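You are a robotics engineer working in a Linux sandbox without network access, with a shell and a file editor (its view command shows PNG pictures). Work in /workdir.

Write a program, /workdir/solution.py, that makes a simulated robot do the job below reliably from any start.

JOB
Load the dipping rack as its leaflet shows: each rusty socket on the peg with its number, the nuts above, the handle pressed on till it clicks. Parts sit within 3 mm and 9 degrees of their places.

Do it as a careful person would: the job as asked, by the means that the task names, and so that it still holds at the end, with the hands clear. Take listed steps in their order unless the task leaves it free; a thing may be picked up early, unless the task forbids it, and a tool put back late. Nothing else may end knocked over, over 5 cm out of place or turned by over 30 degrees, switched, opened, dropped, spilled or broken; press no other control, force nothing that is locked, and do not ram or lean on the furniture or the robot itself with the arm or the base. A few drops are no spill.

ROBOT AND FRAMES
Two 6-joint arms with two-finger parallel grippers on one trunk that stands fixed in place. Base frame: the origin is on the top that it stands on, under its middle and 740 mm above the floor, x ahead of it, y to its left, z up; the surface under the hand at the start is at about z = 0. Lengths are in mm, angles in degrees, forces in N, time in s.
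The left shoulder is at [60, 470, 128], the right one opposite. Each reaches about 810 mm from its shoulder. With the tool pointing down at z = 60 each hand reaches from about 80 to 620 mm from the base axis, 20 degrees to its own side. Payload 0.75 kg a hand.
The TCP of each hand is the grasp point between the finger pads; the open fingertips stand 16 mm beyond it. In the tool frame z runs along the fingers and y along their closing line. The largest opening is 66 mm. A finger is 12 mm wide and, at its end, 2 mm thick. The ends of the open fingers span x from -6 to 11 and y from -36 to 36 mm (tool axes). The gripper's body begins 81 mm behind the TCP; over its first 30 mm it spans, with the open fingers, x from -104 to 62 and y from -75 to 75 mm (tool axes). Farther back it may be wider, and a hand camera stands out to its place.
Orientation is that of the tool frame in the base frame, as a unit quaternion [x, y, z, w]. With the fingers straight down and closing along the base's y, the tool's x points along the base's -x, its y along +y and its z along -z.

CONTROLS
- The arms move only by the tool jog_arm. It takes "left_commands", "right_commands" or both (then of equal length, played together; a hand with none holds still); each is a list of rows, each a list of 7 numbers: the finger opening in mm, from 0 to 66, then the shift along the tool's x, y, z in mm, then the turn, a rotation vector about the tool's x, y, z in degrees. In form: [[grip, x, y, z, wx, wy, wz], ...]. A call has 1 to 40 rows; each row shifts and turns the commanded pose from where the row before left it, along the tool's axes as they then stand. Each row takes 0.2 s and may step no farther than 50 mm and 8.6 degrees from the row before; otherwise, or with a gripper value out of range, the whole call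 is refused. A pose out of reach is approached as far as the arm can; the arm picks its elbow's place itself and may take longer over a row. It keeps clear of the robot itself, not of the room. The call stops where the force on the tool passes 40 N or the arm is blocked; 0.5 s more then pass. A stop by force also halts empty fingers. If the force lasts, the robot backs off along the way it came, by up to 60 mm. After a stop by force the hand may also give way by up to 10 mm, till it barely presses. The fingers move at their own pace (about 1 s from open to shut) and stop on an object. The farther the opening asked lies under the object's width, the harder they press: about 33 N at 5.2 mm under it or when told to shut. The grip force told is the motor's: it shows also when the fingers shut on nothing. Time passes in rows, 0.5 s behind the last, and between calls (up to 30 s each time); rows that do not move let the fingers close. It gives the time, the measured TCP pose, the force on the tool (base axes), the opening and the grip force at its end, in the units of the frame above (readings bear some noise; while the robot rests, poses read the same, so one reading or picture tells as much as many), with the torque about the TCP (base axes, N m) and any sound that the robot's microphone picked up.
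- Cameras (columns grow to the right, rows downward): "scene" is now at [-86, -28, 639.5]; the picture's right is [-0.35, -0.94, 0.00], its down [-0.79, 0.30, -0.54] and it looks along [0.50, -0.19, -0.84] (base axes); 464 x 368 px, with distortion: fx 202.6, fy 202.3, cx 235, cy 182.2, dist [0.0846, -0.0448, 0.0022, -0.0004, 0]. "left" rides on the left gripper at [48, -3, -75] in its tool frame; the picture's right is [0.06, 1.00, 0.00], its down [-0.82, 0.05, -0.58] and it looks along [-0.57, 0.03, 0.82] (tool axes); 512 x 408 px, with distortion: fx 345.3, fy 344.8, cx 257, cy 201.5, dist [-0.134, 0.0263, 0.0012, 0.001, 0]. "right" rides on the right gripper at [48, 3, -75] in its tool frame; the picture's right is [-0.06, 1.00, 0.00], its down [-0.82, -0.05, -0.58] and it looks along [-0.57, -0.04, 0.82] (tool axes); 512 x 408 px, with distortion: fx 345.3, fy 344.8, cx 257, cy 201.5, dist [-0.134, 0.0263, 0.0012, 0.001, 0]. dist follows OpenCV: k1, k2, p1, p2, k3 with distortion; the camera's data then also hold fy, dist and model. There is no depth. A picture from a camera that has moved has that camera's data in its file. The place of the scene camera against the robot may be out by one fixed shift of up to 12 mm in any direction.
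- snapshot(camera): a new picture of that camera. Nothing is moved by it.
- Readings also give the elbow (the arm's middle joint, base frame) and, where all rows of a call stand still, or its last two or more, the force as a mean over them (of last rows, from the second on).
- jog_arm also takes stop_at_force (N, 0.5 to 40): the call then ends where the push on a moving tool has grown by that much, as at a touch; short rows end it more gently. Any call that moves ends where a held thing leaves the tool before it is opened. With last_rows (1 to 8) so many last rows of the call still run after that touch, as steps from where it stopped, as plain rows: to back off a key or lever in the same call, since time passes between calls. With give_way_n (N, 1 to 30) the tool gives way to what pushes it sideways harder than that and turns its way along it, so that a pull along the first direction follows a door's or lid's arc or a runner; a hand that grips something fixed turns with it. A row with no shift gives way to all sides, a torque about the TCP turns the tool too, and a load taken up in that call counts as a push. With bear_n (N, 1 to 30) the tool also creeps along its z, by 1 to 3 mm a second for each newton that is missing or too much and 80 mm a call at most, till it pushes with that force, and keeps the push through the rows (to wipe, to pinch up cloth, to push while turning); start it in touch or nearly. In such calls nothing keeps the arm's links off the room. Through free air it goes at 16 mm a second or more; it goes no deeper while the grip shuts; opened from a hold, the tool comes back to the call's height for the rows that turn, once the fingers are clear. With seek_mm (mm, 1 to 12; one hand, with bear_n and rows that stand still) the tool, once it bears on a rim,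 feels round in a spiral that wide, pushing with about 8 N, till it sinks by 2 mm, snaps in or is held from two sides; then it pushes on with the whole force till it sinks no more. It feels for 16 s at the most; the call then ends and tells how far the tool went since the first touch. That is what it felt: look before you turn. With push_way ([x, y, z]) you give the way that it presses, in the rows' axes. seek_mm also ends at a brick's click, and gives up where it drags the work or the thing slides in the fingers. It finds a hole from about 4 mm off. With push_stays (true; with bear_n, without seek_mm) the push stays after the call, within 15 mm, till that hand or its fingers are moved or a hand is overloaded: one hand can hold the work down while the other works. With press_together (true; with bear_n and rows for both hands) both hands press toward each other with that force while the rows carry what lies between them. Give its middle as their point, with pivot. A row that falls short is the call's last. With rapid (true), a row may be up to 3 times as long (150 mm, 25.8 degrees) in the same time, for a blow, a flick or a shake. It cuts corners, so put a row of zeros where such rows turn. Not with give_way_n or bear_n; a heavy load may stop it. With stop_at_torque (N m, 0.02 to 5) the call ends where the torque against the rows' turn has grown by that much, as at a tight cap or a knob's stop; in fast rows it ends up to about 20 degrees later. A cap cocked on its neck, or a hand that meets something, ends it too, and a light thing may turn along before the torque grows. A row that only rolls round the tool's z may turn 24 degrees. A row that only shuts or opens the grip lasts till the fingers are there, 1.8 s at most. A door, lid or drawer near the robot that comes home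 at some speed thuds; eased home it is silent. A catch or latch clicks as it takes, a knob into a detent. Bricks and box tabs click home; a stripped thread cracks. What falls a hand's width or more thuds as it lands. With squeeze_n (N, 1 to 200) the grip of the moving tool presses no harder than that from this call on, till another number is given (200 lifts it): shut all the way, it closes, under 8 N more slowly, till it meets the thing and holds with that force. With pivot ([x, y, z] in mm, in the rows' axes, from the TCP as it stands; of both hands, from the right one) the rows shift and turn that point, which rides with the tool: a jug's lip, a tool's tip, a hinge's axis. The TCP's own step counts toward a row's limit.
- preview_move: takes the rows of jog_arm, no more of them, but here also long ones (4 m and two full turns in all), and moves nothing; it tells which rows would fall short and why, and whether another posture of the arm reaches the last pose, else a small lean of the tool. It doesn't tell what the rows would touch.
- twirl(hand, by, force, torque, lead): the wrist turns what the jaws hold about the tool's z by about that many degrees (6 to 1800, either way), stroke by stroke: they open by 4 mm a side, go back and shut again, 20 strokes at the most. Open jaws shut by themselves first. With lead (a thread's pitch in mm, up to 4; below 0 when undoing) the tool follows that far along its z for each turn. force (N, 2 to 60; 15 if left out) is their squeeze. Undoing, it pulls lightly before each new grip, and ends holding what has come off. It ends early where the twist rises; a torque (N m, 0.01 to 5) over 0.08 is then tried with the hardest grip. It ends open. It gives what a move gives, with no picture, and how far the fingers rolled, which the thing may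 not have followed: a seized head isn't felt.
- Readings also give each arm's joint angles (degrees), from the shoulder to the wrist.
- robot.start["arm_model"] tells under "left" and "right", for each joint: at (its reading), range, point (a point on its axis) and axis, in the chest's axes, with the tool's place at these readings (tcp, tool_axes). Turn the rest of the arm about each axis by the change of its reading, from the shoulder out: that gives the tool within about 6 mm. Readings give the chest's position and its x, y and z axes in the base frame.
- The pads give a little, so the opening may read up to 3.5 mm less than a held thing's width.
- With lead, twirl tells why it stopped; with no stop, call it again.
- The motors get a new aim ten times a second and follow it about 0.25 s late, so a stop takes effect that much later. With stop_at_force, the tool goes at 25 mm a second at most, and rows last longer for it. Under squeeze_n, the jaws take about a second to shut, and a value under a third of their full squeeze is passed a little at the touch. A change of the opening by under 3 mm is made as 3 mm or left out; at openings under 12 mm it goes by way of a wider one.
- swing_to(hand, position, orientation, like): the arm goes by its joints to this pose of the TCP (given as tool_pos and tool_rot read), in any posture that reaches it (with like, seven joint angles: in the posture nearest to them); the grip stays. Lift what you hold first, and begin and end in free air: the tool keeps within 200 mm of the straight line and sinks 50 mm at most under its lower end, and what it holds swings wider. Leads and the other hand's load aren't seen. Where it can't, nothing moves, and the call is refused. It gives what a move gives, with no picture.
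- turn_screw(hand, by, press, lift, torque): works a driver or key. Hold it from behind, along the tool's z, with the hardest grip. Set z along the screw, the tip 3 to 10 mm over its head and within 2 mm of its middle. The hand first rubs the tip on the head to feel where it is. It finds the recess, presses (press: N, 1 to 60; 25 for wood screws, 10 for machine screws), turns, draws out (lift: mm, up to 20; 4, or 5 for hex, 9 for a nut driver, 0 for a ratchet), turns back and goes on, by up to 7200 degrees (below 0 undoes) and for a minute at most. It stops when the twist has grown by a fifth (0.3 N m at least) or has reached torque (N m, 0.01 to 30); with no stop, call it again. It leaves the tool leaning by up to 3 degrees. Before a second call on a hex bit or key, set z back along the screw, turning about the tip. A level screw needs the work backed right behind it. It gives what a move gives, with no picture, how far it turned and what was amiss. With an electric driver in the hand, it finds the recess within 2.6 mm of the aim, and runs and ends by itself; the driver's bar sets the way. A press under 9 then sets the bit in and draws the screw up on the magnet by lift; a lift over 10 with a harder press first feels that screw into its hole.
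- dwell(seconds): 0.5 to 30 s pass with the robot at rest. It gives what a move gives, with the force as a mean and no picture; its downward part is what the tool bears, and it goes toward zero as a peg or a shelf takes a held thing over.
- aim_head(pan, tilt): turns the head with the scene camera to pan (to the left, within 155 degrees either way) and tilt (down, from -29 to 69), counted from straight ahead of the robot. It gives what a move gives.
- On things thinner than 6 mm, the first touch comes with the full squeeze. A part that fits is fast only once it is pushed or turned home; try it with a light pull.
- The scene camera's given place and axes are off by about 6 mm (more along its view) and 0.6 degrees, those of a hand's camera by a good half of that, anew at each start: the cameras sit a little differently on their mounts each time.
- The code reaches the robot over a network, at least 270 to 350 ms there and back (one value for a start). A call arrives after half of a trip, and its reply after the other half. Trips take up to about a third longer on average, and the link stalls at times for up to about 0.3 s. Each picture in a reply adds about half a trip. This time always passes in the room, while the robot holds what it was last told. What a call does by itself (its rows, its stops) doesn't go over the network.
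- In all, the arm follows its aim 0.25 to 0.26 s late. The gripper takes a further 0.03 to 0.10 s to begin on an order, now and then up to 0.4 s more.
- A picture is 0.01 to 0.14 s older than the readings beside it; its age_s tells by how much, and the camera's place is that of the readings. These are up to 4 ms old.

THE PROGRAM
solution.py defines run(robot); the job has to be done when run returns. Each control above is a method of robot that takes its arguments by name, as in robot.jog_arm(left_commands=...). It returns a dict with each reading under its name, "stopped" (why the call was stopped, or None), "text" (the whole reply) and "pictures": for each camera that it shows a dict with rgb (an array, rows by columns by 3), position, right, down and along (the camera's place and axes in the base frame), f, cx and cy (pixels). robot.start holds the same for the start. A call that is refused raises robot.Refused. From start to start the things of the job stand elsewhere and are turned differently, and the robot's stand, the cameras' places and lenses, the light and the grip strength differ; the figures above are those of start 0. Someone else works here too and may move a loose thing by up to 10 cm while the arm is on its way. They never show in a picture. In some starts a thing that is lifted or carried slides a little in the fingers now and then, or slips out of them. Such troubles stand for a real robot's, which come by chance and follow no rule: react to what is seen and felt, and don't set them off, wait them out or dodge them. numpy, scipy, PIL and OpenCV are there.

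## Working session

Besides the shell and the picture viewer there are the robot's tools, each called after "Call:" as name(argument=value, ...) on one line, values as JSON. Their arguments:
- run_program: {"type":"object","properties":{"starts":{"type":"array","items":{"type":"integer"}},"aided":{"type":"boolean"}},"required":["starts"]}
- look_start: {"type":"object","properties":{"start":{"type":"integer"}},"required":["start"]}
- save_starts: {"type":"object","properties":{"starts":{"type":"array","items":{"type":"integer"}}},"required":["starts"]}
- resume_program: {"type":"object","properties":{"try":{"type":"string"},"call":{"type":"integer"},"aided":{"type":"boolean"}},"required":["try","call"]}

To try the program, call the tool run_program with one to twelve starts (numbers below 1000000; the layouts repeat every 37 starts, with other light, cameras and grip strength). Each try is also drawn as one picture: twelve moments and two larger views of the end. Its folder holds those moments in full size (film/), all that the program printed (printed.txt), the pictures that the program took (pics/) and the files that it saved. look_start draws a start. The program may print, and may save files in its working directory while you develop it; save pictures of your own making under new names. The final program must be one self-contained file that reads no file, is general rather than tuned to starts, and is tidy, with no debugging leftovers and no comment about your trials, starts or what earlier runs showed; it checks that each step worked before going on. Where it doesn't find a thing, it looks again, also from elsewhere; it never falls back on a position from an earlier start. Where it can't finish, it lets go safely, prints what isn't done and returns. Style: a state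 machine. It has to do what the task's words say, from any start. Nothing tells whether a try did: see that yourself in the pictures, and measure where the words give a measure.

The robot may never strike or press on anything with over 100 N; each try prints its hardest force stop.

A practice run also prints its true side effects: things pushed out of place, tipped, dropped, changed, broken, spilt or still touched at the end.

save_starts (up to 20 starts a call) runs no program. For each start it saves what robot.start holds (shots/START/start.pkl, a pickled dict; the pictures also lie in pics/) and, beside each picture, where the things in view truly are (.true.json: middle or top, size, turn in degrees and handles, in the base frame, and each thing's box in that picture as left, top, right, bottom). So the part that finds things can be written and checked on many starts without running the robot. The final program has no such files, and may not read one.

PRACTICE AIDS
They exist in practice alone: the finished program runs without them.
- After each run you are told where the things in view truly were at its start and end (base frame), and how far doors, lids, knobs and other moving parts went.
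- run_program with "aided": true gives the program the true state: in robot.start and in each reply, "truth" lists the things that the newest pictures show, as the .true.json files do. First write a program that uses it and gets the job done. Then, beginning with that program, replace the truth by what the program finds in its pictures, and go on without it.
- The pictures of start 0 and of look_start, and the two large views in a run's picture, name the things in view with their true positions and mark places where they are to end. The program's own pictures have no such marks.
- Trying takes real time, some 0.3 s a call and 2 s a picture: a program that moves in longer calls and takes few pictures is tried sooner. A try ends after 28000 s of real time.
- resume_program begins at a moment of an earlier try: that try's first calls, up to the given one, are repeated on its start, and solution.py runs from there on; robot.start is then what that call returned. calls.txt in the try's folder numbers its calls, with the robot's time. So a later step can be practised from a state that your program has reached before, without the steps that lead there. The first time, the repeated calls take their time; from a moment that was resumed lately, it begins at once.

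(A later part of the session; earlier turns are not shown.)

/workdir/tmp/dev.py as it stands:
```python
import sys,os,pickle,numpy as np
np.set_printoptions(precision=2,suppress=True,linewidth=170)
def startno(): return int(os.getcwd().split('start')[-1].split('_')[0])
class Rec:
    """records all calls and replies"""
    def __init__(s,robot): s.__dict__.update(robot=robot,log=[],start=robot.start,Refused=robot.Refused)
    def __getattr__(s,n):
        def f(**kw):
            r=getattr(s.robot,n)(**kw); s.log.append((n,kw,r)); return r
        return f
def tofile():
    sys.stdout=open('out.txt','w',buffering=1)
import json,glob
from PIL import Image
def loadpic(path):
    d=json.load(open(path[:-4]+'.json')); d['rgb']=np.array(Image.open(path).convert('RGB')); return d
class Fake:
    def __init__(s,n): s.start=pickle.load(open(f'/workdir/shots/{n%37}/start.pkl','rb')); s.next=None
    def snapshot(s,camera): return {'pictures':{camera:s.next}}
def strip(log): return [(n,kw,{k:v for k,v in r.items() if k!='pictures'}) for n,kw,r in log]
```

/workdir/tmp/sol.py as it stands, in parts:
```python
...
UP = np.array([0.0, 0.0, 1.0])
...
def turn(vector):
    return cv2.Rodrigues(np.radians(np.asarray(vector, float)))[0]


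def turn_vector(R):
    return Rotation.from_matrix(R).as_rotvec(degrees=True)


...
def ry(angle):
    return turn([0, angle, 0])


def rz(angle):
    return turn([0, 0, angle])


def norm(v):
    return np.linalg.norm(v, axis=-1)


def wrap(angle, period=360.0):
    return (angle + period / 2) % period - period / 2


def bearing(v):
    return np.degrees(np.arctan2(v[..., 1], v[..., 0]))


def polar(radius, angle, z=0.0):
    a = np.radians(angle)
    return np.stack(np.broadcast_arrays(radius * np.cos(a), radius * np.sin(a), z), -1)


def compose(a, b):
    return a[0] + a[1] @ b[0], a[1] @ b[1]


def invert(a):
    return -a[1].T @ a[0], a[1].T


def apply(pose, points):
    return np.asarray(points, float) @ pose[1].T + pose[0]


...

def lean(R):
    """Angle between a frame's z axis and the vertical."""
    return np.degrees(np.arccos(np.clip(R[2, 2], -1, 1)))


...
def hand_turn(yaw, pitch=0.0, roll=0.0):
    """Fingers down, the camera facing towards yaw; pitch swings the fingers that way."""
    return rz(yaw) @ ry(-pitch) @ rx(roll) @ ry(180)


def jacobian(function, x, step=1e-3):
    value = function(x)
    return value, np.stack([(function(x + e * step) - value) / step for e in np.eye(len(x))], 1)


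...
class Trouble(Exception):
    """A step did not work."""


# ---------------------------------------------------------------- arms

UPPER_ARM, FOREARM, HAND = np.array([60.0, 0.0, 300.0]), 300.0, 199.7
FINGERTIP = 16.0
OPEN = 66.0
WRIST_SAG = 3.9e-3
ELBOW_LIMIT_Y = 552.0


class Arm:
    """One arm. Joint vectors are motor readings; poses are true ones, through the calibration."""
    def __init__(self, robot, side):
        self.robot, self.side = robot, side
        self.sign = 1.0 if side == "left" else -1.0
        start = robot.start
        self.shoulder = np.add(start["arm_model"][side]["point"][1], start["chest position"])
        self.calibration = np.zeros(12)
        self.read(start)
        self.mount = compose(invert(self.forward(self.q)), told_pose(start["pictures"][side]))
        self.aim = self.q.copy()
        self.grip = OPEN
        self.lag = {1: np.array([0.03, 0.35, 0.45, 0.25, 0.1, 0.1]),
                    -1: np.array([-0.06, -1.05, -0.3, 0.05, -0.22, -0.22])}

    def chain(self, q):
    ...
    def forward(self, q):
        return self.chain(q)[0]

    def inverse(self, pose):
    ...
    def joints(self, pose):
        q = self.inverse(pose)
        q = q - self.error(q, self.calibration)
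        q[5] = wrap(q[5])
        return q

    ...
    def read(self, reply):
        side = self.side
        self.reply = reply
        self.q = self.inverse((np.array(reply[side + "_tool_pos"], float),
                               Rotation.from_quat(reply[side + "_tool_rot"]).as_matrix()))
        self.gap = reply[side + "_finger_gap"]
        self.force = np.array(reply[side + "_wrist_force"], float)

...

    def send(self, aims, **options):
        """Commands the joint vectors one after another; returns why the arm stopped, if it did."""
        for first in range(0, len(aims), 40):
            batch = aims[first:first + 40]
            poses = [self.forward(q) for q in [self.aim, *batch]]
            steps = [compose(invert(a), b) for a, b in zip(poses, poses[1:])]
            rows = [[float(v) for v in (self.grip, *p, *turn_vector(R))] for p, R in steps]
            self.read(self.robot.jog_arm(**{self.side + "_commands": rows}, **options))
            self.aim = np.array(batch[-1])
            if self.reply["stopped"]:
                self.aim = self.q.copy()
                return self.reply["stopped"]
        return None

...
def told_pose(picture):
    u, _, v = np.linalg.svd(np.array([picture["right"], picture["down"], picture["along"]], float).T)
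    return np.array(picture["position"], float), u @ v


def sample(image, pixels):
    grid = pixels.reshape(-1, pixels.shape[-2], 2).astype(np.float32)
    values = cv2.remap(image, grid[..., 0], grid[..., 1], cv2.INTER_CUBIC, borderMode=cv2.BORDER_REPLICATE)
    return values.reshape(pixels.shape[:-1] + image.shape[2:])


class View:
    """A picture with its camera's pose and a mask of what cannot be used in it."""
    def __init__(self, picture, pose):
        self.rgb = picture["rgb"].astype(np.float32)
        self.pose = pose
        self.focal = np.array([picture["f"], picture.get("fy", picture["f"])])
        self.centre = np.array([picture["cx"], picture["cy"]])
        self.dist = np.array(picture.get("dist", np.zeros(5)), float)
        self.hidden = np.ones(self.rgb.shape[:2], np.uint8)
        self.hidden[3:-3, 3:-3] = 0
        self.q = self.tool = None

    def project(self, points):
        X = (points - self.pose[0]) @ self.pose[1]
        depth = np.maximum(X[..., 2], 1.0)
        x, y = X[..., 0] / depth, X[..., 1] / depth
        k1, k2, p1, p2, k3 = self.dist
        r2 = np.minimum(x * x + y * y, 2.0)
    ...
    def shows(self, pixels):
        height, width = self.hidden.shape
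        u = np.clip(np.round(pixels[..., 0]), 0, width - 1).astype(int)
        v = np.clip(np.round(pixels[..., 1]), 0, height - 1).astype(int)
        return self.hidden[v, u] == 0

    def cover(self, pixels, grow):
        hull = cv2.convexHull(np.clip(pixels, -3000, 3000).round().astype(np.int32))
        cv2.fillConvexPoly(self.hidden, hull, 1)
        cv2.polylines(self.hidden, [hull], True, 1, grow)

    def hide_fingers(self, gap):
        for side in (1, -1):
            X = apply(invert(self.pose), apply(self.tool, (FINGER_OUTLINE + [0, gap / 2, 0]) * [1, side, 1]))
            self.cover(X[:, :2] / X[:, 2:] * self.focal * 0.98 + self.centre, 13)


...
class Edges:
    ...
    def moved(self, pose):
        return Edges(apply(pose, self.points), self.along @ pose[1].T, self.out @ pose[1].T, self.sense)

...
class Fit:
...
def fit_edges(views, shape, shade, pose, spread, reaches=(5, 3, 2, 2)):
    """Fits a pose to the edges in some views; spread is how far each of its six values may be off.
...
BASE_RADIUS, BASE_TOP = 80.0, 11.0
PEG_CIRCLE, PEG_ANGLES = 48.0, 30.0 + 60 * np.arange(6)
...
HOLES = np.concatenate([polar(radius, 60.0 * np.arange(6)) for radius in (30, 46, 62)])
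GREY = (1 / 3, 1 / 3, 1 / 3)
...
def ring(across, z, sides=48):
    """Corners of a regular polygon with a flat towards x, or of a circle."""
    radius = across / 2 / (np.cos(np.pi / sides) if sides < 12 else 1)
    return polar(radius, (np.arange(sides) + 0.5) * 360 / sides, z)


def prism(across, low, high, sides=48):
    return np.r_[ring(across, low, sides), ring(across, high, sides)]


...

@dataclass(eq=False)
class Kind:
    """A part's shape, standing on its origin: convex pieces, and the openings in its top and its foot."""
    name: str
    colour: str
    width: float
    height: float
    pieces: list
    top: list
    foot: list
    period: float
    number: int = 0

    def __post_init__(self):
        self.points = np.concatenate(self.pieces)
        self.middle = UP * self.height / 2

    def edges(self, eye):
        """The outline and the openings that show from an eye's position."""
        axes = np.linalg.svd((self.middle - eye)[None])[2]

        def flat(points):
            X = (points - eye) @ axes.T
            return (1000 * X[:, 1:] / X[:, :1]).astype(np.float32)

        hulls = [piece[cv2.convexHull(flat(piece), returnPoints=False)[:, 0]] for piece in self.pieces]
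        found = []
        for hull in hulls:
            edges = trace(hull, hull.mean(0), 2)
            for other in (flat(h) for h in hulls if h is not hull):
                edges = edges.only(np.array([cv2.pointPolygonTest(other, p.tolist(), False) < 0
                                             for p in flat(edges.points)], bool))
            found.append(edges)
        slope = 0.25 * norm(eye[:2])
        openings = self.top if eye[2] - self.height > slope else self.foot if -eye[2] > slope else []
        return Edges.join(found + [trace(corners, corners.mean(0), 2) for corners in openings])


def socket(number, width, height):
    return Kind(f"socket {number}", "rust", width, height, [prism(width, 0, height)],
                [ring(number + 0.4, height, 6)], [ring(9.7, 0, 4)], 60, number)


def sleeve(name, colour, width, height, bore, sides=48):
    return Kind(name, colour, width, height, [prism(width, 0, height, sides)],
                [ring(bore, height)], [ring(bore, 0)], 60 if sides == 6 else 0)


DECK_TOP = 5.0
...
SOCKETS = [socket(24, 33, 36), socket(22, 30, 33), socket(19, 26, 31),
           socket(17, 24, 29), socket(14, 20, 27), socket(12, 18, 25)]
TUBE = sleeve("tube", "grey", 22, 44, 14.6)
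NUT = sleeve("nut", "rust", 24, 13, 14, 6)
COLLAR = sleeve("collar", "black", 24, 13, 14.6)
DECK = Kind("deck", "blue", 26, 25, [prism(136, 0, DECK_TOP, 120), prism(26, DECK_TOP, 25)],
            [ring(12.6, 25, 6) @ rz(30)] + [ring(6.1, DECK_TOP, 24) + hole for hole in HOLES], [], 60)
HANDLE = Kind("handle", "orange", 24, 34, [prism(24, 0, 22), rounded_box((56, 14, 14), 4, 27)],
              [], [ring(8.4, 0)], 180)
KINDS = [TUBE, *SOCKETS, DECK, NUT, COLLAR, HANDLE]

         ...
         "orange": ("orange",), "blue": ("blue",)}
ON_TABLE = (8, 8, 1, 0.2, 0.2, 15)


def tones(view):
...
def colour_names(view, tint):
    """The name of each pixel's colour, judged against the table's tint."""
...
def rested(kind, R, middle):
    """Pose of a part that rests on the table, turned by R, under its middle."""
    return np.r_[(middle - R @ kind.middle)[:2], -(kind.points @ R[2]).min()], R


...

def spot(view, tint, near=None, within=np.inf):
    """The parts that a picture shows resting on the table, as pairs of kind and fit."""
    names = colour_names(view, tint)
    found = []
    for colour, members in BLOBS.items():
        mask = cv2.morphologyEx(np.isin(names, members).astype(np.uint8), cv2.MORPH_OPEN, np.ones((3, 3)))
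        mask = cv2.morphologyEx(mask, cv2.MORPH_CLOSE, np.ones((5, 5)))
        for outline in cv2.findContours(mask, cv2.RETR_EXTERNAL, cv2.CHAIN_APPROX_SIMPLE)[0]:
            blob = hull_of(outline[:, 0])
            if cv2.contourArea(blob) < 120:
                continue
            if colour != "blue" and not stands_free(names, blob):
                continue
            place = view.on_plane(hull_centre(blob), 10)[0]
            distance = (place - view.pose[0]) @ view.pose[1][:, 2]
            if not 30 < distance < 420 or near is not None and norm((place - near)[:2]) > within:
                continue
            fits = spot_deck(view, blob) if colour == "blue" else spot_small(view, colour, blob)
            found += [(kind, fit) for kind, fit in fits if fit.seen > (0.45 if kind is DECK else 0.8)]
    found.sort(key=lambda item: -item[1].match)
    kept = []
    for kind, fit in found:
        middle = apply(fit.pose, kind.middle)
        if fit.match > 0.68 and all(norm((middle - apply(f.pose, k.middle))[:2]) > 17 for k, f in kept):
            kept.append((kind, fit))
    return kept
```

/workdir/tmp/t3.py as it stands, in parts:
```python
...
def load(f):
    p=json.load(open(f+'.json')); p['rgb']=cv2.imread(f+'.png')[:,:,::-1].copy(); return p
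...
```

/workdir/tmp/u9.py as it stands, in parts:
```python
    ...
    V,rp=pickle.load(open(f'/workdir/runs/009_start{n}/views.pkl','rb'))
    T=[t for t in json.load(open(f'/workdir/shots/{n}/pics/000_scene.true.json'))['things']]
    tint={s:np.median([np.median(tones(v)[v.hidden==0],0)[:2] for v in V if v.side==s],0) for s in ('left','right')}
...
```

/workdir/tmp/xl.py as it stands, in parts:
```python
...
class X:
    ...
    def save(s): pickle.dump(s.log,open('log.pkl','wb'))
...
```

```bash
cd /workdir && cat runs/012_start3/out.txt
```

```text
up       moved [ 0.04  0.02 -4.77 -0.21  5.05  0.00] lag [ 0.15 -0.46 -0.63  0.23  0.32 -0.20] xyz [ 1.30 -1.60 -6.90]
down     moved [ 0.06  0.04  4.33 -0.05 -4.99 -0.02] lag [ 0.09 -0.29  0.46  0.29 -0.32 -0.17] xyz [ 1.90 -0.30  0.10]
hold     moved [ 0.01  0.05 -0.04  0.00 -0.01  0.01] lag [ 0.08 -0.34  0.50  0.29 -0.31 -0.18] xyz [ 2.00 -0.10 -0.10]
hold     moved [ 0.00 -0.03  0.06 -0.00 -0.03  0.00] lag [ 0.08 -0.32  0.44  0.29 -0.27 -0.18] xyz [ 1.90 -0.20 -0.20]
hold     moved [ 0.00  0.00  0.03 -0.00 -0.04  0.00] lag [ 0.08 -0.32  0.40  0.29 -0.24 -0.18] xyz [ 1.90 -0.20 -0.40]
hold     moved [ 0.01 -0.01  0.02  0.00 -0.01  0.01] lag [ 0.07 -0.31  0.38  0.29 -0.23 -0.19] xyz [ 1.80 -0.20 -0.40]
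dwell    moved [ 0.00 -0.02  0.11 -0.00 -0.09  0.00]
dwell    moved [ 0.02  0.07 -0.07 -0.03  0.11  0.03]
step2    moved [ 0.02 -0.07  0.17 -0.04 -0.35  0.02] lag [ 0.03 -0.25  0.50  0.36 -0.27 -0.25] xyz [ 1.90  0.10  0.70]
step2    moved [-0.03  0.01  0.21  0.03 -0.33 -0.03] lag [ 0.05 -0.22  0.62  0.33 -0.30 -0.21] xyz [ 2.20  0.30  1.50]
step2    moved [ 0.05  0.00  0.34 -0.00 -0.34  0.05] lag [ 0.01 -0.18  0.60  0.33 -0.32 -0.26] xyz [ 1.80  0.40  1.70]
step2    moved [ 0.03 -0.04  0.45 -0.00 -0.41  0.03] lag [-0.02 -0.10  0.47  0.33 -0.28 -0.29] xyz [ 1.40  0.20  1.70]
step2    moved [ 0.02  0.06  0.14 -0.00 -0.20  0.02] lag [-0.03 -0.11  0.65  0.33 -0.44 -0.31] xyz [ 1.40  0.40  2.50]
step2    moved [-0.03 -0.01  0.25  0.03 -0.35 -0.03] lag [-0.01 -0.05  0.71  0.30 -0.45 -0.28] xyz [ 1.60  0.50  3.30]
slow8    moved [ 0.04  0.09  1.23 -0.08 -1.46  0.06] lag [-0.05  0.07  0.70  0.38 -0.42 -0.34] xyz [ 1.60  0.60  4.20]
slow8    moved [-0.01  0.04  1.30 -0.00 -1.35 -0.00] lag [-0.04  0.28  0.56  0.38 -0.49 -0.34] xyz [ 1.20 -0.10  5.10]
slow8h   moved [-0.04  0.40  1.22  0.11 -1.58 -0.05] lag [ 0.00  0.17  0.46  0.27 -0.31 -0.29] xyz [ 1.30  0.20  3.70]
up       moved [-0.01 -0.07 -9.63 -0.02 11.37  0.09] lag [ 0.01 -0.97 -0.77  0.29  0.39 -0.38] xyz [  0.70  -0.80 -11.60]
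down     moved [ 0.04 -0.02  4.05 -0.10 -4.90  0.03] lag [-0.03 -0.74  0.60  0.38 -0.34 -0.41] xyz [ 1.90  0.70 -2.70]
hold     moved [ 0.00 -0.02  0.09 -0.00 -0.07  0.00] lag [-0.03 -0.72  0.51  0.38 -0.27 -0.41] xyz [ 1.80  0.60 -3.00]
hold     moved [ 0.01 -0.01  0.02  0.00 -0.01  0.01] lag [-0.04 -0.71  0.49  0.38 -0.27 -0.42] xyz [ 1.70  0.60 -3.00]
hold     moved [-0.01 -0.01  0.04 -0.00 -0.03 -0.01] lag [-0.04 -0.69  0.45  0.38 -0.24 -0.41] xyz [ 1.70  0.50 -3.10]
hold     moved [ 0.00 -0.03  0.04  0.00 -0.01  0.00] lag [-0.04 -0.66  0.41  0.38 -0.23 -0.42] xyz [ 1.60  0.40 -3.10]
dwell    moved [ 0.01 -0.04  0.08  0.00 -0.04  0.01]
dwell    moved [-0.02 -0.03  0.05 -0.00 -0.02 -0.02]
step2    moved [-0.01  0.01  0.11  0.07 -0.33 -0.01] lag [-0.03 -0.56  0.50  0.32 -0.20 -0.40] xyz [ 1.70  0.80 -1.80]
step2    moved [ 0.04  0.12  0.16 -0.07 -0.06  0.05] lag [-0.07 -0.65  0.67  0.38 -0.50 -0.46] xyz [ 1.40  0.60 -1.60]
step2    moved [ 0.04 -0.06  0.24 -0.04 -0.43  0.04] lag [-0.11 -0.55  0.75  0.43 -0.43 -0.50] xyz [ 1.60  1.10 -0.40]
step2    moved [-0.01 -0.06  0.41 -0.00 -0.35 -0.01] lag [-0.10 -0.45  0.66  0.43 -0.44 -0.49] xyz [ 1.40  0.70 -0.10]
step2    moved [-0.04 -0.00  0.35  0.07 -0.57 -0.04] lag [-0.06 -0.40  0.63  0.36 -0.24 -0.45] xyz [ 1.80  1.10  0.10]
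step2    moved [ 0.03  0.09  0.39 -0.07 -0.25  0.04] lag [-0.09 -0.44  0.56  0.43 -0.34 -0.49] xyz [ 1.40  0.60 -0.60]
slow8    moved [-0.04 -0.08  1.25  0.10 -1.51 -0.15] lag [-0.05 -0.15  0.52  0.33 -0.27 -0.34] xyz [ 1.40  0.60  1.50]
slow8    moved [-0.03  0.05  1.28 -0.00 -1.33 -0.02] lag [-0.02  0.05  0.40  0.33 -0.36 -0.31] xyz [ 1.10 -0.20  2.50]
slow8h   moved [-0.01  0.12  1.17  0.07 -1.51 -0.02] lag [-0.00  0.22  0.35  0.27 -0.25 -0.29] xyz [ 1.10 -0.00  3.50]
```

```bash
cd /workdir
cd tmp && cat > u10.py <<'E'
from dev import *
from sol import *
rows=[]
for n in range(37):
    T=[t for t in json.load(open(f'/workdir/shots/{n}/pics/000_scene.true.json'))['things'] if 'base' not in t['name']]
    C=np.array([t['centre'] for t in T]); rows.append((n,C[:,1].min(),norm(C[:,:2]).min(),norm(C[:,:2]-[60,-470]).min(),C[:,0].max(),len(T)))
rows=np.array(rows); 
for j in (1,2,3): print(rows[np.argsort(rows[:,j])[:5]][:,[0,j]].round().tolist())
print(rows[:,5])
ims=[]
for n in list(rows[np.argsort(rows[:,1])[:3],0])+[15,rows[rows[:,2].argmin(),0],rows[rows[:,3].argmin(),0]]:
    p=pickle.load(open(f'/workdir/shots/{int(n)}/start.pkl','rb'))['pictures']['scene']; v=View(p,told_pose(p))
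    xs=np.arange(800,-100,-2.5); ys=np.arange(500,-800,-2.5)
    im=sample(v.rgb,v.project(np.stack([*np.meshgrid(xs,ys,indexing='ij'),np.zeros((len(xs),len(ys)))],-1))).clip(0,255).astype(np.uint8)
    for y in (-600,-700): im[::6,int((500-y)/2.5)]=(255,0,0)
    for x in (500,600): im[int((800-x)/2.5),::6]=(255,0,0)
    cv2.putText(im,str(int(n)),(5,20),0,.7,(255,255,0),2); ims.append(im)
Image.fromarray(np.vstack([np.hstack(ims[:3]),np.hstack(ims[3:])])).save('m.png')
E
python3 u10.py
```

```text
[[6.0, -555.0], [29.0, -524.0], [8.0, -514.0], [36.0, -510.0], [23.0, -509.0]]
[[4.0, 95.0], [31.0, 99.0], [13.0, 111.0], [21.0, 112.0], [18.0, 119.0]]
[[15.0, 119.0], [29.0, 127.0], [21.0, 127.0], [7.0, 128.0], [14.0, 133.0]]
[16. 16. 16. 16. 16. 16. 16. 16. 16. 16. 16. 16. 16. 16. 16. 16. 16. 16. 16. 16. 16. 16. 16. 16. 16. 16. 16. 16. 16. 16. 16. 16. 16. 16. 16. 16. 16.]
```

View /workdir/tmp/m.png

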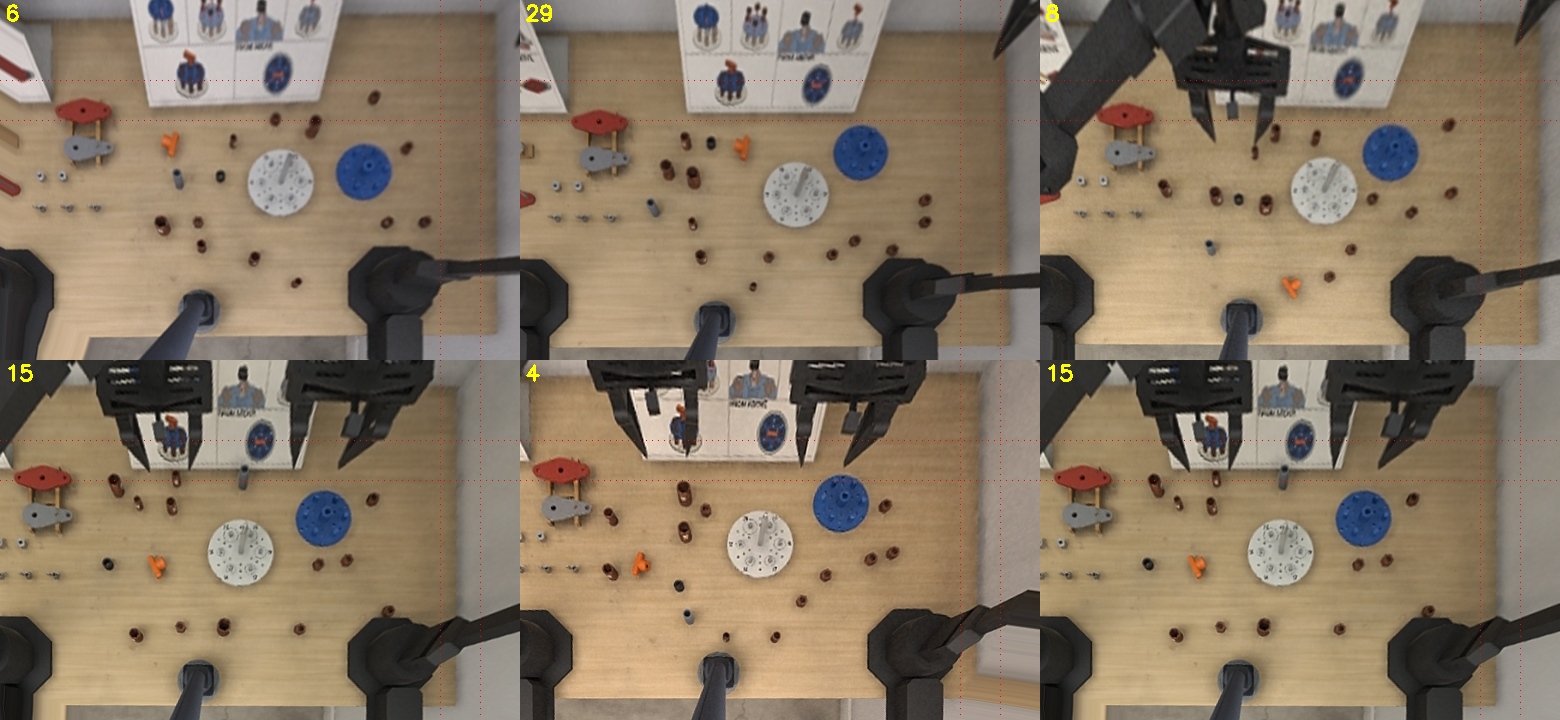

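```bash
cd /workdir
python3 - <<'E'
s=open('/workdir/src/b_arm.py').read()
a=s.index("    def send(self")
s=s[:a]+'''    def send(self, aims):
        """Commands the joint vectors one after another; raises Stopped if the arm does not get through."""
        for first in range(0, len(aims), 40):
            batch = aims[first:first + 40]
            poses = [self.forward(q) for q in [self.aim, *batch]]
            steps = [compose(invert(a), b) for a, b in zip(poses, poses[1:])]
            rows = [[float(v) for v in (self.grip, *p, *turn_vector(R))] for p, R in steps]
            self.read(self.robot.jog_arm(**{self.side + "_commands": rows}))
            self.aim = np.array(batch[-1])
            if self.reply["stopped"] or abs(self.aim - self.q).max() > ASTRAY:
                self.aim = self.q.copy()
                raise Stopped(f"the {self.side} arm stopped: {self.reply['stopped'] or 'it fell short'}")

    def between(self, a, b, step):
        """Joint vectors from a to b, each within one row's reach of the one before."""
        count = int(abs(b - a).max() / 7.5) + 1
        while True:
            way = [a + (b - a) * t for t in np.linspace(0, 1, count + 1)]
            poses = [self.forward(q) for q in way]
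            excess = max(max(norm(m[0] - n[0]) / step, norm(turn_vector(m[1].T @ n[1])) / 8)
                         for m, n in zip(poses, poses[1:]))
            if excess <= 1:
                return way[1:]
            count = max(count + 1, int(count * excess))

    def through(self, targets, step=30.0):
        """Moves through joint vectors in free air, leading each joint by the lag it last showed."""
        aims, lead, last, sense = [self.aim], self.aim - self.q, self.q, np.zeros(6)
        for q in targets:
            moves = abs(q - last) > 0.03
            sense = np.where(moves, np.sign(q - last), sense)
            last = np.where(moves, q, last)
            lead = np.select([sense > 0, sense < 0], [self.lag[1], self.lag[-1]], lead)
            aims += self.between(aims[-1], q + lead, step)
        self.send(aims[1:])
        for way in (1, -1):
            self.lag[way] = np.where(sense == way, np.clip(self.aim - self.q, -3, 3), self.lag[way])

    def line(self, goal, step=20.0):
        p, R = self.tool()
        swing = turn_vector(R.T @ goal[1])
        count = int(max(norm(goal[0] - p) / step, norm(swing) / 6)) + 1
        poses = [(p + (goal[0] - p) * t, R @ turn(swing * t)) for t in np.linspace(0, 1, count + 1)[1:]]
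        self.through([self.joints(pose) for pose in poses], step + 15)

    def miss(self, goal, q=None):
        p, R = self.tool(q)
        return np.r_[p - goal[0], turn_vector(R @ goal[1].T)]

    def step_to(self, goal):
        """A short, exact move; joints that would barely move stay stuck and the others make up for them."""
        q = self.joints(goal)
        free = abs(q - self.q) >= STUCK
        q = np.where(free, q, self.q)
        off, J = jacobian(lambda v: self.miss(goal, v) * [3, 3, 1, 1.5, 1.5, 1], q)
        q[free] -= np.linalg.lstsq(J[:, free], off, rcond=None)[0]
        self.through([q], 6)

    def approach(self, goal, back, within):
        """Closes in on the goal from the offsets in back, until the tool is within a sideways distance of it."""
        self.line((goal[0] + back[0], goal[1]), 12)
        for offset in back[1:]:
            self.step_to((goal[0] + offset, goal[1]))
        for _ in range(6):
            self.step_to(goal)
            miss = self.miss(goal)
            if norm(miss[:2]) < within and abs(miss[2]) < 1.5:
                return

    def push(self, shift):
        """Shifts the command without minding the lag, as is needed in contact."""
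        p, R = self.forward(self.aim)
        count = int(norm(shift) / 4) + 1
        self.send([self.inverse((p + shift * (i + 1) / count, R)) for i in range(count)])

    def fingers(self, opening):
        self.grip = float(np.clip(opening, 0, OPEN))
        self.send([self.aim] * 2)


'''
s=s.replace("ELBOW_LIMIT_Y = 552.0\n","ELBOW_LIMIT_Y = 552.0\nASTRAY = 7.0\nSTUCK = np.array([0.0, 0.12, 0.12, 0.3, 0.1, 0.4])\n")
s=s.replace('''        self.lag = {1: np.array([0.03, 0.35, 0.45, 0.25, 0.1, 0.1]),
                    -1: np.array([-0.06, -1.05, -0.3, 0.05, -0.22, -0.22])}
''','''        self.lag = {1: np.zeros(6), -1: np.zeros(6)}
        self.tint = None
''')
s=s.replace("q[5] = wrap(q[5])\n        return q","q[5] = wrap(q[5])\n        return q")
open('/workdir/src/b_arm.py','w').write(s)

s=open('/workdir/src/a_geom.py').read()
s=s.replace('''    """A step did not work."""
''','''    """A step did not work."""


class Stopped(Trouble):
    """An arm did not get through its move."""

''')
s=s.replace('''def lean(R):''','''def raised(pose, height):
    return pose[0] + UP * height, pose[1]


def lean(R):''')
open('/workdir/src/a_geom.py','w').write(s)

s=open('/workdir/src/e_parts.py').read()
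s=s.replace('''    period: float
    number: int = 0
''','''    period: float
    grip_height: float
    number: int = 0
''')
s=s.replace("[ring(9.7, 0, 4)], 60, number)","[ring(9.7, 0, 4)], 60, 17, number)")
s=s.replace("60 if sides == 6 else 0)","60 if sides == 6 else 0, height / 2)")
s=s.replace('''[prism(136, 0, DECK_TOP, 120), prism(26, DECK_TOP, 25)],''','''[prism(136, 0, DECK_TOP, 120), prism(26, DECK_TOP, 25)]
            + [prism(12, DECK_TOP, 20, 16) + polar(PEG_CIRCLE, angle) for angle in PEG_ANGLES],''')
s=s.replace("for hole in HOLES], [], 60)","for hole in HOLES], [], 60, 14)")
s=s.replace("[], [ring(8.4, 0)], 180)","[], [ring(8.4, 0)], 180, 8)")
s=s.replace('''KINDS = [TUBE''','''HANDLE_BAR = (56.0, 27.0)
KINDS = [TUBE''')
s+='''@dataclass(eq=False)
class Part:
    kind: Kind
    pose: tuple
    distance: float = np.inf

    def middle(self):
        return apply(self.pose, self.kind.middle)

    def pieces(self):
        return [apply(self.pose, piece) for piece in self.kind.pieces]


'''
open('/workdir/src/e_parts.py','w').write(s)

s=open('/workdir/src/c_view.py').read()
s=s.replace('''        self.hidden = np.ones(self.rgb.shape[:2], np.uint8)
        self.hidden[3:-3, 3:-3] = 0
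        self.q = self.tool = None
''','''        self.q = self.tool = None
        self.uncover()

    def uncover(self):
        self.hidden = np.ones(self.rgb.shape[:2], np.uint8)
        self.hidden[3:-3, 3:-3] = 0
''')
s=s.replace('''    def hide_fingers(self''','''    def hide(self, pieces, grow=5):
        for points in pieces:
            ahead = (points - self.pose[0]) @ self.pose[1][:, 2] > 10
            if ahead.any():
                self.cover(self.project(points[ahead]), grow)

    def hide_fingers(self''')
open('/workdir/src/c_view.py','w').write(s)

s=open('/workdir/src/f_spot.py').read()
s=s.replace('''def spot(view, tint, near=None, within=np.inf):''','''def spot(view, names):''').replace("    names = colour_names(view, tint)\n    found = []","    found = []")
s=s.replace(" or near is not None and norm((place - near)[:2]) > within:",":").replace("30 < distance < 420","30 < distance < SIGHT")
s=s.replace("ON_TABLE = (8, 8, 1, 0.2, 0.2, 15)\n","ON_TABLE = (8, 8, 1, 0.2, 0.2, 15)\nSIGHT = 420.0\n")
s+='''def by_label(view, kind, pose):
    """A socket's pose turned to its square drive, which has a flat under each of its two labels."""
    if not kind.number:
        return pose
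    facing = bearing(apply(invert(pose), view.pose[0]))
    angles = facing + np.arange(-66, 67, 2.0)
    wall = np.stack([polar(kind.width / 2, angles, z) for z in np.linspace(0.25, 0.75, 14) * kind.height])
    blue = sample(view.rgb, view.project(apply(pose, wall)))[..., 2]
    white = (blue > 1.7 * np.median(blue) + 30).mean(0)
    corners = np.array([30.0, 90.0, 150.0])
    marks = [white[abs(wrap(angles - corner, 180)) < 24].sum() for corner in corners]
    label = corners[np.argmax(marks if max(marks) > 0.7 else abs(wrap(corners - facing, 180)))]
    return pose[0], pose[1] @ rz(label - 90)


def fit_held(view, kind, hold):
    """Fits a part between the fingers; hold is its last known pose in the tool's frame."""
    pads = (np.array([PAD[0], 0, PAD[2]]), np.eye(3))

    def fit_from(guess, spread, reaches):
        within = compose(invert(pads), guess)
        fit = fit_edges([view], lambda eye: kind.edges(apply(invert(within), eye)).moved(within),
                        GREY, compose(view.tool, pads), spread, reaches)
        return Fit(compose(invert(view.tool), compose(fit.pose, within)), fit.match, fit.seen)

    if kind is not DECK:
        view.uncover()
    best = fit_from(hold, (2, 2, 1.5, 1, 2, 4), (8, 5, 3, 2, 2))
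    if best.match < HELD_MATCH:
        guesses = [compose((pads[0] + [across, 0, along], ry(pivot)), compose(invert(pads), hold))
                   for pivot in range(-48, 49, 12) for along in (-5, 0, 5, 10) for across in (-4, 0, 4)]
        rough = sorted((fit_from(g, (3, 2, 3, 1, 8, 6), (10, 5)) for g in guesses), key=lambda f: -f.match)
        fits = [fit_from(f.pose, (3, 2, 3, 1, 8, 6), (8, 5, 3, 2, 2)) for f in rough[:6]]
        best = max([best, *fits], key=lambda f: f.match)
    return best


'''
s=s.replace("SIGHT = 420.0\n","SIGHT = 420.0\nHELD_MATCH = 0.7\nPAD = np.array([3.0, 0.0, 11.0])\n")
open('/workdir/src/f_spot.py','w').write(s)
E
cat > src/g_bench.py <<'E'
# ---------------------------------------------------------------- what stands on the table

CELL = 10.0
CELLS = np.stack(np.meshgrid(np.arange(-100, 800, CELL), np.arange(-800, 700, CELL), 0.0, indexing="ij"), -1)[:, :, 0]
POST = [prism(14, 0, POST_HEX, 12), prism(8, POST_HEX, POST_TOP, 12)]
BASE = prism(2 * BASE_RADIUS, -BASE_TOP, 0)
OWN_PILLARS = [(0, 0, 25, 700), (60, 470, 60, 300), (60, -470, 60, 300)]
HEAP_SLOPE = 1.7


def block(xs, ys, zs):
    axes = [np.linspace(low, high, int((high - low) / 25) + 2) for low, high in (xs, ys, zs)]
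    return np.stack(np.meshgrid(*axes), -1).reshape(-1, 3)


HAND_BODY = np.concatenate([block((-30, 30), (-75, 75), (-111, -81)), block((30, 65), (-22, 22), (-110, -64)),
                            block((-104, -30), (-30, 30), (-135, -99)), block((-40, 40), (-40, 40), (-230, -111))])


@lru_cache(maxsize=None)
def hand_points(gap):
    """Points over the fingers at this opening, and over the gripper's body, in the tool's frame."""
    fingers = [(2.5 + u * min(5 + 0.37 * s, 30), side * (gap / 2 + v * min(2 + 0.38 * s, 30)), FINGERTIP - s)
               for s in range(0, 97, 6) for u in np.linspace(-1, 1, 5) for v in (0, 1) for side in (1, -1)]
    return np.r_[fingers, HAND_BODY]


def pillar(points):
    """The upright cylinder round some points: x, y, radius and top. Wide plates count as lower than they are."""
    centre = (points.min(0) + points.max(0))[:2] / 2
    radius = norm(points[:, :2] - centre).max()
    return *centre, radius, points[:, 2].max() - (8 if radius > 60 else 0)


class Bench:
    """The loose parts, the rack with what is on it, and a map of where the table is bare."""

    def __init__(self, rack):
        self.rack = rack
        self.parts = []
        self.bare = np.zeros(CELLS.shape[:2], bool)
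        self.covered = np.zeros(CELLS.shape[:2], bool)
        self.heaps = np.zeros(CELLS.shape[:2])

    def note(self, view, tint):
        """Takes in a hand camera's picture; returns the loose parts that it shows."""
        view.hide(self.rack.pieces(), 9)
        names = colour_names(view, tint)
        shown = [self.enter(view, kind, fit) for kind, fit in spot(view, names)]
        pixels = view.project(CELLS)
        depth = (CELLS - view.pose[0]) @ view.pose[1][:, 2]
        seen = view.shows(pixels) & (depth > 30) & (depth < SIGHT)
        table = sample(np.isin(names, ("table", "shade")).astype(np.float32), pixels) > 0.5
        self.bare |= seen & table
        self.covered |= seen & ~table
        for x, y, radius, _ in self.pillars():
            self.bare |= norm(CELLS[..., :2] - (x, y)) < radius + CELL
        inward = CELL * cv2.distanceTransform((~self.bare).astype(np.uint8), cv2.DIST_L2, 3)
        self.heaps = np.where(self.covered, HEAP_SLOPE * (inward - 2 * CELL), 0)
        return shown

    def enter(self, view, kind, fit):
        new = Part(kind, by_label(view, kind, fit.pose) if lean(fit.pose[1]) < 45 else fit.pose)
        new.distance = norm(new.middle() - view.pose[0])
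        for part in self.parts:
            if norm((part.middle() - new.middle())[:2]) < 17:
                if new.distance < max(part.distance, 230):
                    part.kind, part.pose, part.distance = kind, new.pose, new.distance
                return part
        self.parts.append(new)
        return new

    def pillars(self, without=None):
        pieces = self.rack.pieces() + [p for part in self.parts if part is not without for p in part.pieces()]
        return np.array([pillar(points) for points in pieces])

    def obstacles(self, without=None):
        """A function that tells how far some points stay from each obstacle."""
        pillars, heaps = np.r_[self.pillars(without), OWN_PILLARS], self.heaps

        def room(points):
            near = pillars[norm(pillars[:, :2] - points[:, :2].mean(0)) < pillars[:, 2] + 220]
            apart = np.maximum(norm(points[:, None, :2] - near[:, :2]) - near[:, 2], points[:, 2:] - near[:, 3])
            cell = np.clip(np.round((points - CELLS[0, 0])[:, :2] / CELL).astype(int), 0, np.subtract(heaps.shape, 1))
            under = heaps[cell[:, 0], cell[:, 1]]
            return np.r_[apart.min(0), np.where(under > 0, (points[:, 2] - under) / 2, np.inf).min()]

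        return room

    def free_spots(self, radius, without=None):
        """Places on the table with nothing within the radius."""
        free = cv2.distanceTransform(self.bare.astype(np.uint8), cv2.DIST_L2, 3) * CELL > radius
        spots = CELLS[::2, ::2][free[::2, ::2]]
        pillars = self.pillars(without)
        return spots[(norm(spots[:, None, :2] - pillars[:, :2]) - pillars[:, 2]).min(1) > radius]


E
cat > src/h_plan.py <<'E'
# ---------------------------------------------------------------- planning

LIFT = 50.0
PLAY = 16.0
SEAT_PLAY = 6.0
SWEET_RADIUS = 420.0


@dataclass
class Slot:
    """A part's place on the rack, and how high above it the part first meets its peg."""
    kind: Kind
    pose: tuple
    rims: tuple


def leaflet(numbers):
    """The places in the leaflet's order, in the rack's frame."""
    def on_peg(angle, z):
        return polar(PEG_CIRCLE, angle, z), rz(angle)

    def on_post(kind, z, yaw=0):
        return Slot(kind, (UP * z, rz(yaw)), tuple(top - z for top in (POST_TOP, POST_HEX) if top > z))

    peg_of = dict(zip(numbers, PEG_ANGLES))
    deck = TUBE.height
    return [on_post(TUBE, 0),
            *(Slot(kind, on_peg(peg_of[kind.number], 0), (10,)) for kind in SOCKETS),
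            on_post(DECK, deck),
            *(Slot(NUT, on_peg(angle, deck + DECK_TOP), (16,)) for angle in PEG_ANGLES),
            on_post(COLLAR, deck + DECK.height),
            on_post(HANDLE, deck + DECK.height + COLLAR.height, peg_of[12])]


@dataclass
class Grasp:
    """An arm's grip: the part's pose in the tool's frame, its width there and the lean to put it down with."""
    arm: Arm
    hold: tuple
    width: float
    lean: float = 0.0

    def tool(self, pose):
        return compose(pose, invert(self.hold))

    def gap(self, play):
        return round(min(self.width + play, OPEN))


def facing(R):
    """The way the hand's camera faces."""
    return bearing(R[:, 1]) - 90


def tilt(R):
    return 180 - lean(R)


def backed_off(pose):
    """Where the hand waits, and looks, before it takes hold."""
    return pose[0] - 30 * pose[1][:, 2] + (LIFT - 30) * UP, pose[1]


class Planner:
    """Chooses grips and places for the table as it stands now."""

    def __init__(self, bench, part):
        self.bench, self.part, self.kind = bench, part, part.kind
        self.room = bench.obstacles(part)

    def cost(self, arm, pose, gap, above):
        """How awkward a tool pose is, with the poses above it that lead there; infinite where it can't be had."""
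        margin = min(arm.margin(p) for p in (pose, *above))
        if margin < 0 or apply(pose, HAND_BODY)[:, 2].min() < 10:
            return np.inf
        room = self.room(apply(pose, hand_points(gap)))
        if room.min() < 2:
            return np.inf
        return (np.maximum(14 - room, 0) ** 2).sum() / 15 + max(18 - margin, 0) ** 2 / 25

    def grips(self, pose):
        """Ways to close on the part: the point between the pads, the camera's yaw and the width."""
        kind, (_, R) = self.kind, pose
        if 45 < lean(R) < 135:
            across = R[:, 0] if kind is HANDLE else np.cross(R[:, 2], UP)
            width, height = HANDLE_BAR if kind is HANDLE else (kind.width, kind.height / 2)
            return [(apply(pose, UP * height), bearing(across) + side, width) for side in (-90, 90)]
        yaws = {NUT: range(30, 360, 60), HANDLE: (0, 180)}.get(kind, range(0, 360, 15))
        height = kind.grip_height if lean(R) < 45 else kind.height / 2
        return [(apply(pose, UP * height), bearing(R[:, 0]) + yaw, kind.width) for yaw in yaws]

    def grasps(self, arm, pose, pitches):
        """The grasps that the arm can make, as pairs of cost and grasp, the best first."""
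        found = []
        outward = bearing(pose[0] - arm.shoulder)
        for point, yaw, width in self.grips(pose):
            for pitch in pitches:
                R = hand_turn(yaw, pitch)
                tool = (point - R @ PAD, R)
                tool = raised(tool, max(0, 2 - apply(tool, hand_points(30))[:20, 2].min()))
                grasp = Grasp(arm, compose(invert(tool), pose), width)
                cost = self.cost(arm, tool, grasp.gap(PLAY), (raised(tool, LIFT), backed_off(tool)))
                found.append((cost + abs(pitch) / 4 + (wrap(yaw - outward) / 60) ** 2, grasp))
        return sorted((item for item in found if item[0] < np.inf), key=lambda item: item[0])

    def seat(self, grasp, slot):
        """The best of the slot's equal poses for this grasp, in the rack's frame, after its cost."""
        rack, options = self.bench.rack, []
        for twist in range(0, 360, 90 if self.kind.number else self.kind.period or 20):
            seat = (slot.pose[0], slot.pose[1] @ rz(twist))
            tool = grasp.tool(compose(rack.pose, seat))
            inward = rack.pose[0] - (tool[0] if norm(seat[0][:2]) > 1 else grasp.arm.shoulder)
            cost = self.cost(grasp.arm, tool, grasp.gap(SEAT_PLAY), [raised(tool, slot.rims[0] + 30)])
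            options.append((cost + (wrap(facing(tool[1]) - bearing(inward)) / 35) ** 2, seat))
        return min(options, key=lambda option: option[0])

    def direct(self, arm, pose, slot):
        """The best grasp with which the arm can take the part straight to its slot, if any."""
        best = (np.inf, None)
        for cost, grasp in self.grasps(arm, pose, (0, 12, -12)) if lean(pose[1]) < 45 else []:
            if cost < best[0]:
                best = min(best, (cost + self.seat(grasp, slot)[0], grasp), key=lambda item: item[0])
        return best[1] if best[0] < 45 else None

    def rests(self, grasp, near, goal):
        """Poses in which the held part can be put down with the grasp's lean, handy for the goal arm first."""
        axis = grasp.hold[1][:, 2]
        inner = np.degrees(np.arctan2(axis[0], -axis[2]))
        pitch = min((wrap(side * grasp.lean - inner) for side in (1, -1)), key=abs)
        if grasp.lean == 0 and abs(pitch) > 45:
            pitch -= np.sign(pitch) * min(abs(pitch) - 45, 9)
        if abs(pitch) > 58:
            return
        spots = self.bench.free_spots(norm(self.kind.points[:, :2]).max() + 28, self.part)
        reach = norm((spots - grasp.arm.shoulder)[:, :2])
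        order = abs(norm((spots - goal.shoulder)[:, :2]) - SWEET_RADIUS) + norm((spots - near)[:, :2]) / 3
        order += 2 * np.maximum(reach - 540, 0)
        for place in spots[np.argsort(order)][:60]:
            options = []
            for yaw in range(0, 360, 15):
                pose = rested(self.kind, hand_turn(yaw, pitch) @ grasp.hold[1], place)
                tool = grasp.tool(pose)
                cost = self.cost(grasp.arm, tool, grasp.gap(PLAY), (raised(tool, LIFT), backed_off(tool)))
                options.append((cost + (wrap(yaw - bearing(place - grasp.arm.shoulder)) / 90) ** 2, pose))
            yield from (pose for cost, pose in sorted(options, key=lambda option: option[0]) if cost < 20)

    def righting(self, arm, pose, goal):
        """A grasp that turns a part a quarter of the way round towards standing, if any."""
        for cost, grasp in self.grasps(arm, pose, (-40, 42)):
            grasp.lean = 0 if lean(pose[1]) < 135 else 90
            if cost < 30 and next(self.rests(grasp, pose[0], goal), None) is not None:
                return grasp
        return None

    def handy_rest(self, grasp, near, goal, slot):
        """A resting pose from which the goal arm can go on with the part, if any."""
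        for pose in islice(self.rests(grasp, near, goal), 60):
            if self.direct(goal, pose, slot) if grasp.lean < 45 else self.righting(goal, pose, goal):
                return pose
        return None

    def relay(self, arms, pose, goal, slot):
        """A grasp that brings the part, standing or lying as it is, to where the goal arm can go on."""
        options = [item for arm in arms for item in self.grasps(arm, pose, (0, 12, -12, 24, -24, 36, -36))]
        for _, grasp in sorted(options, key=lambda item: item[0])[:20]:
            grasp.lean = lean(pose[1]) if lean(pose[1]) > 45 else 0
            if self.handy_rest(grasp, pose[0], goal, slot) is not None:
                return grasp
        return None


def route(arm, goal, body, room):
    """Joint vectors that take the hand and its load up, over to the goal and down, as low as is safe."""
    def lifted(pose, height):
        pose = raised(pose, max(0, height - apply(pose, body)[:, 2].min()))
        outward = polar(10, bearing(pose[0] - arm.shoulder))
        shifts = sorted(range(-25, 15), key=abs)
        return next((p for p in ((pose[0] + n * outward, pose[1]) for n in shifts) if arm.margin(p) >= 0), None)

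    best = (-np.inf, None)
    for height in (40, 65, 100, 140, 180, 230):
        ends = [lifted(arm.tool(), height), lifted(goal, height)]
        if any(end is None for end in ends):
            continue
        corners = [arm.q, *map(arm.joints, ends), arm.joints(goal)]
        legs = [[apply(arm.tool(q), body) for q in [a, *arm.between(a, b, 15)]] for a, b in zip(corners, corners[1:])]
        rise, cross, sink = (min(min(room(points).min(), points[:, 2].min()) for points in leg) for leg in legs)
        clear = min(cross, 4 * rise + 12, 4 * sink + 12)
        best = max(best, (clear, corners[1:]), key=lambda item: item[0])
        if clear > 22:
            break
    if best[0] < 3:
        raise Trouble(f"the {arm.side} arm has no clear way")
    up, over, down = best[1]
    return [up, up, over, over, down]


E
```

```text
(no output)
```

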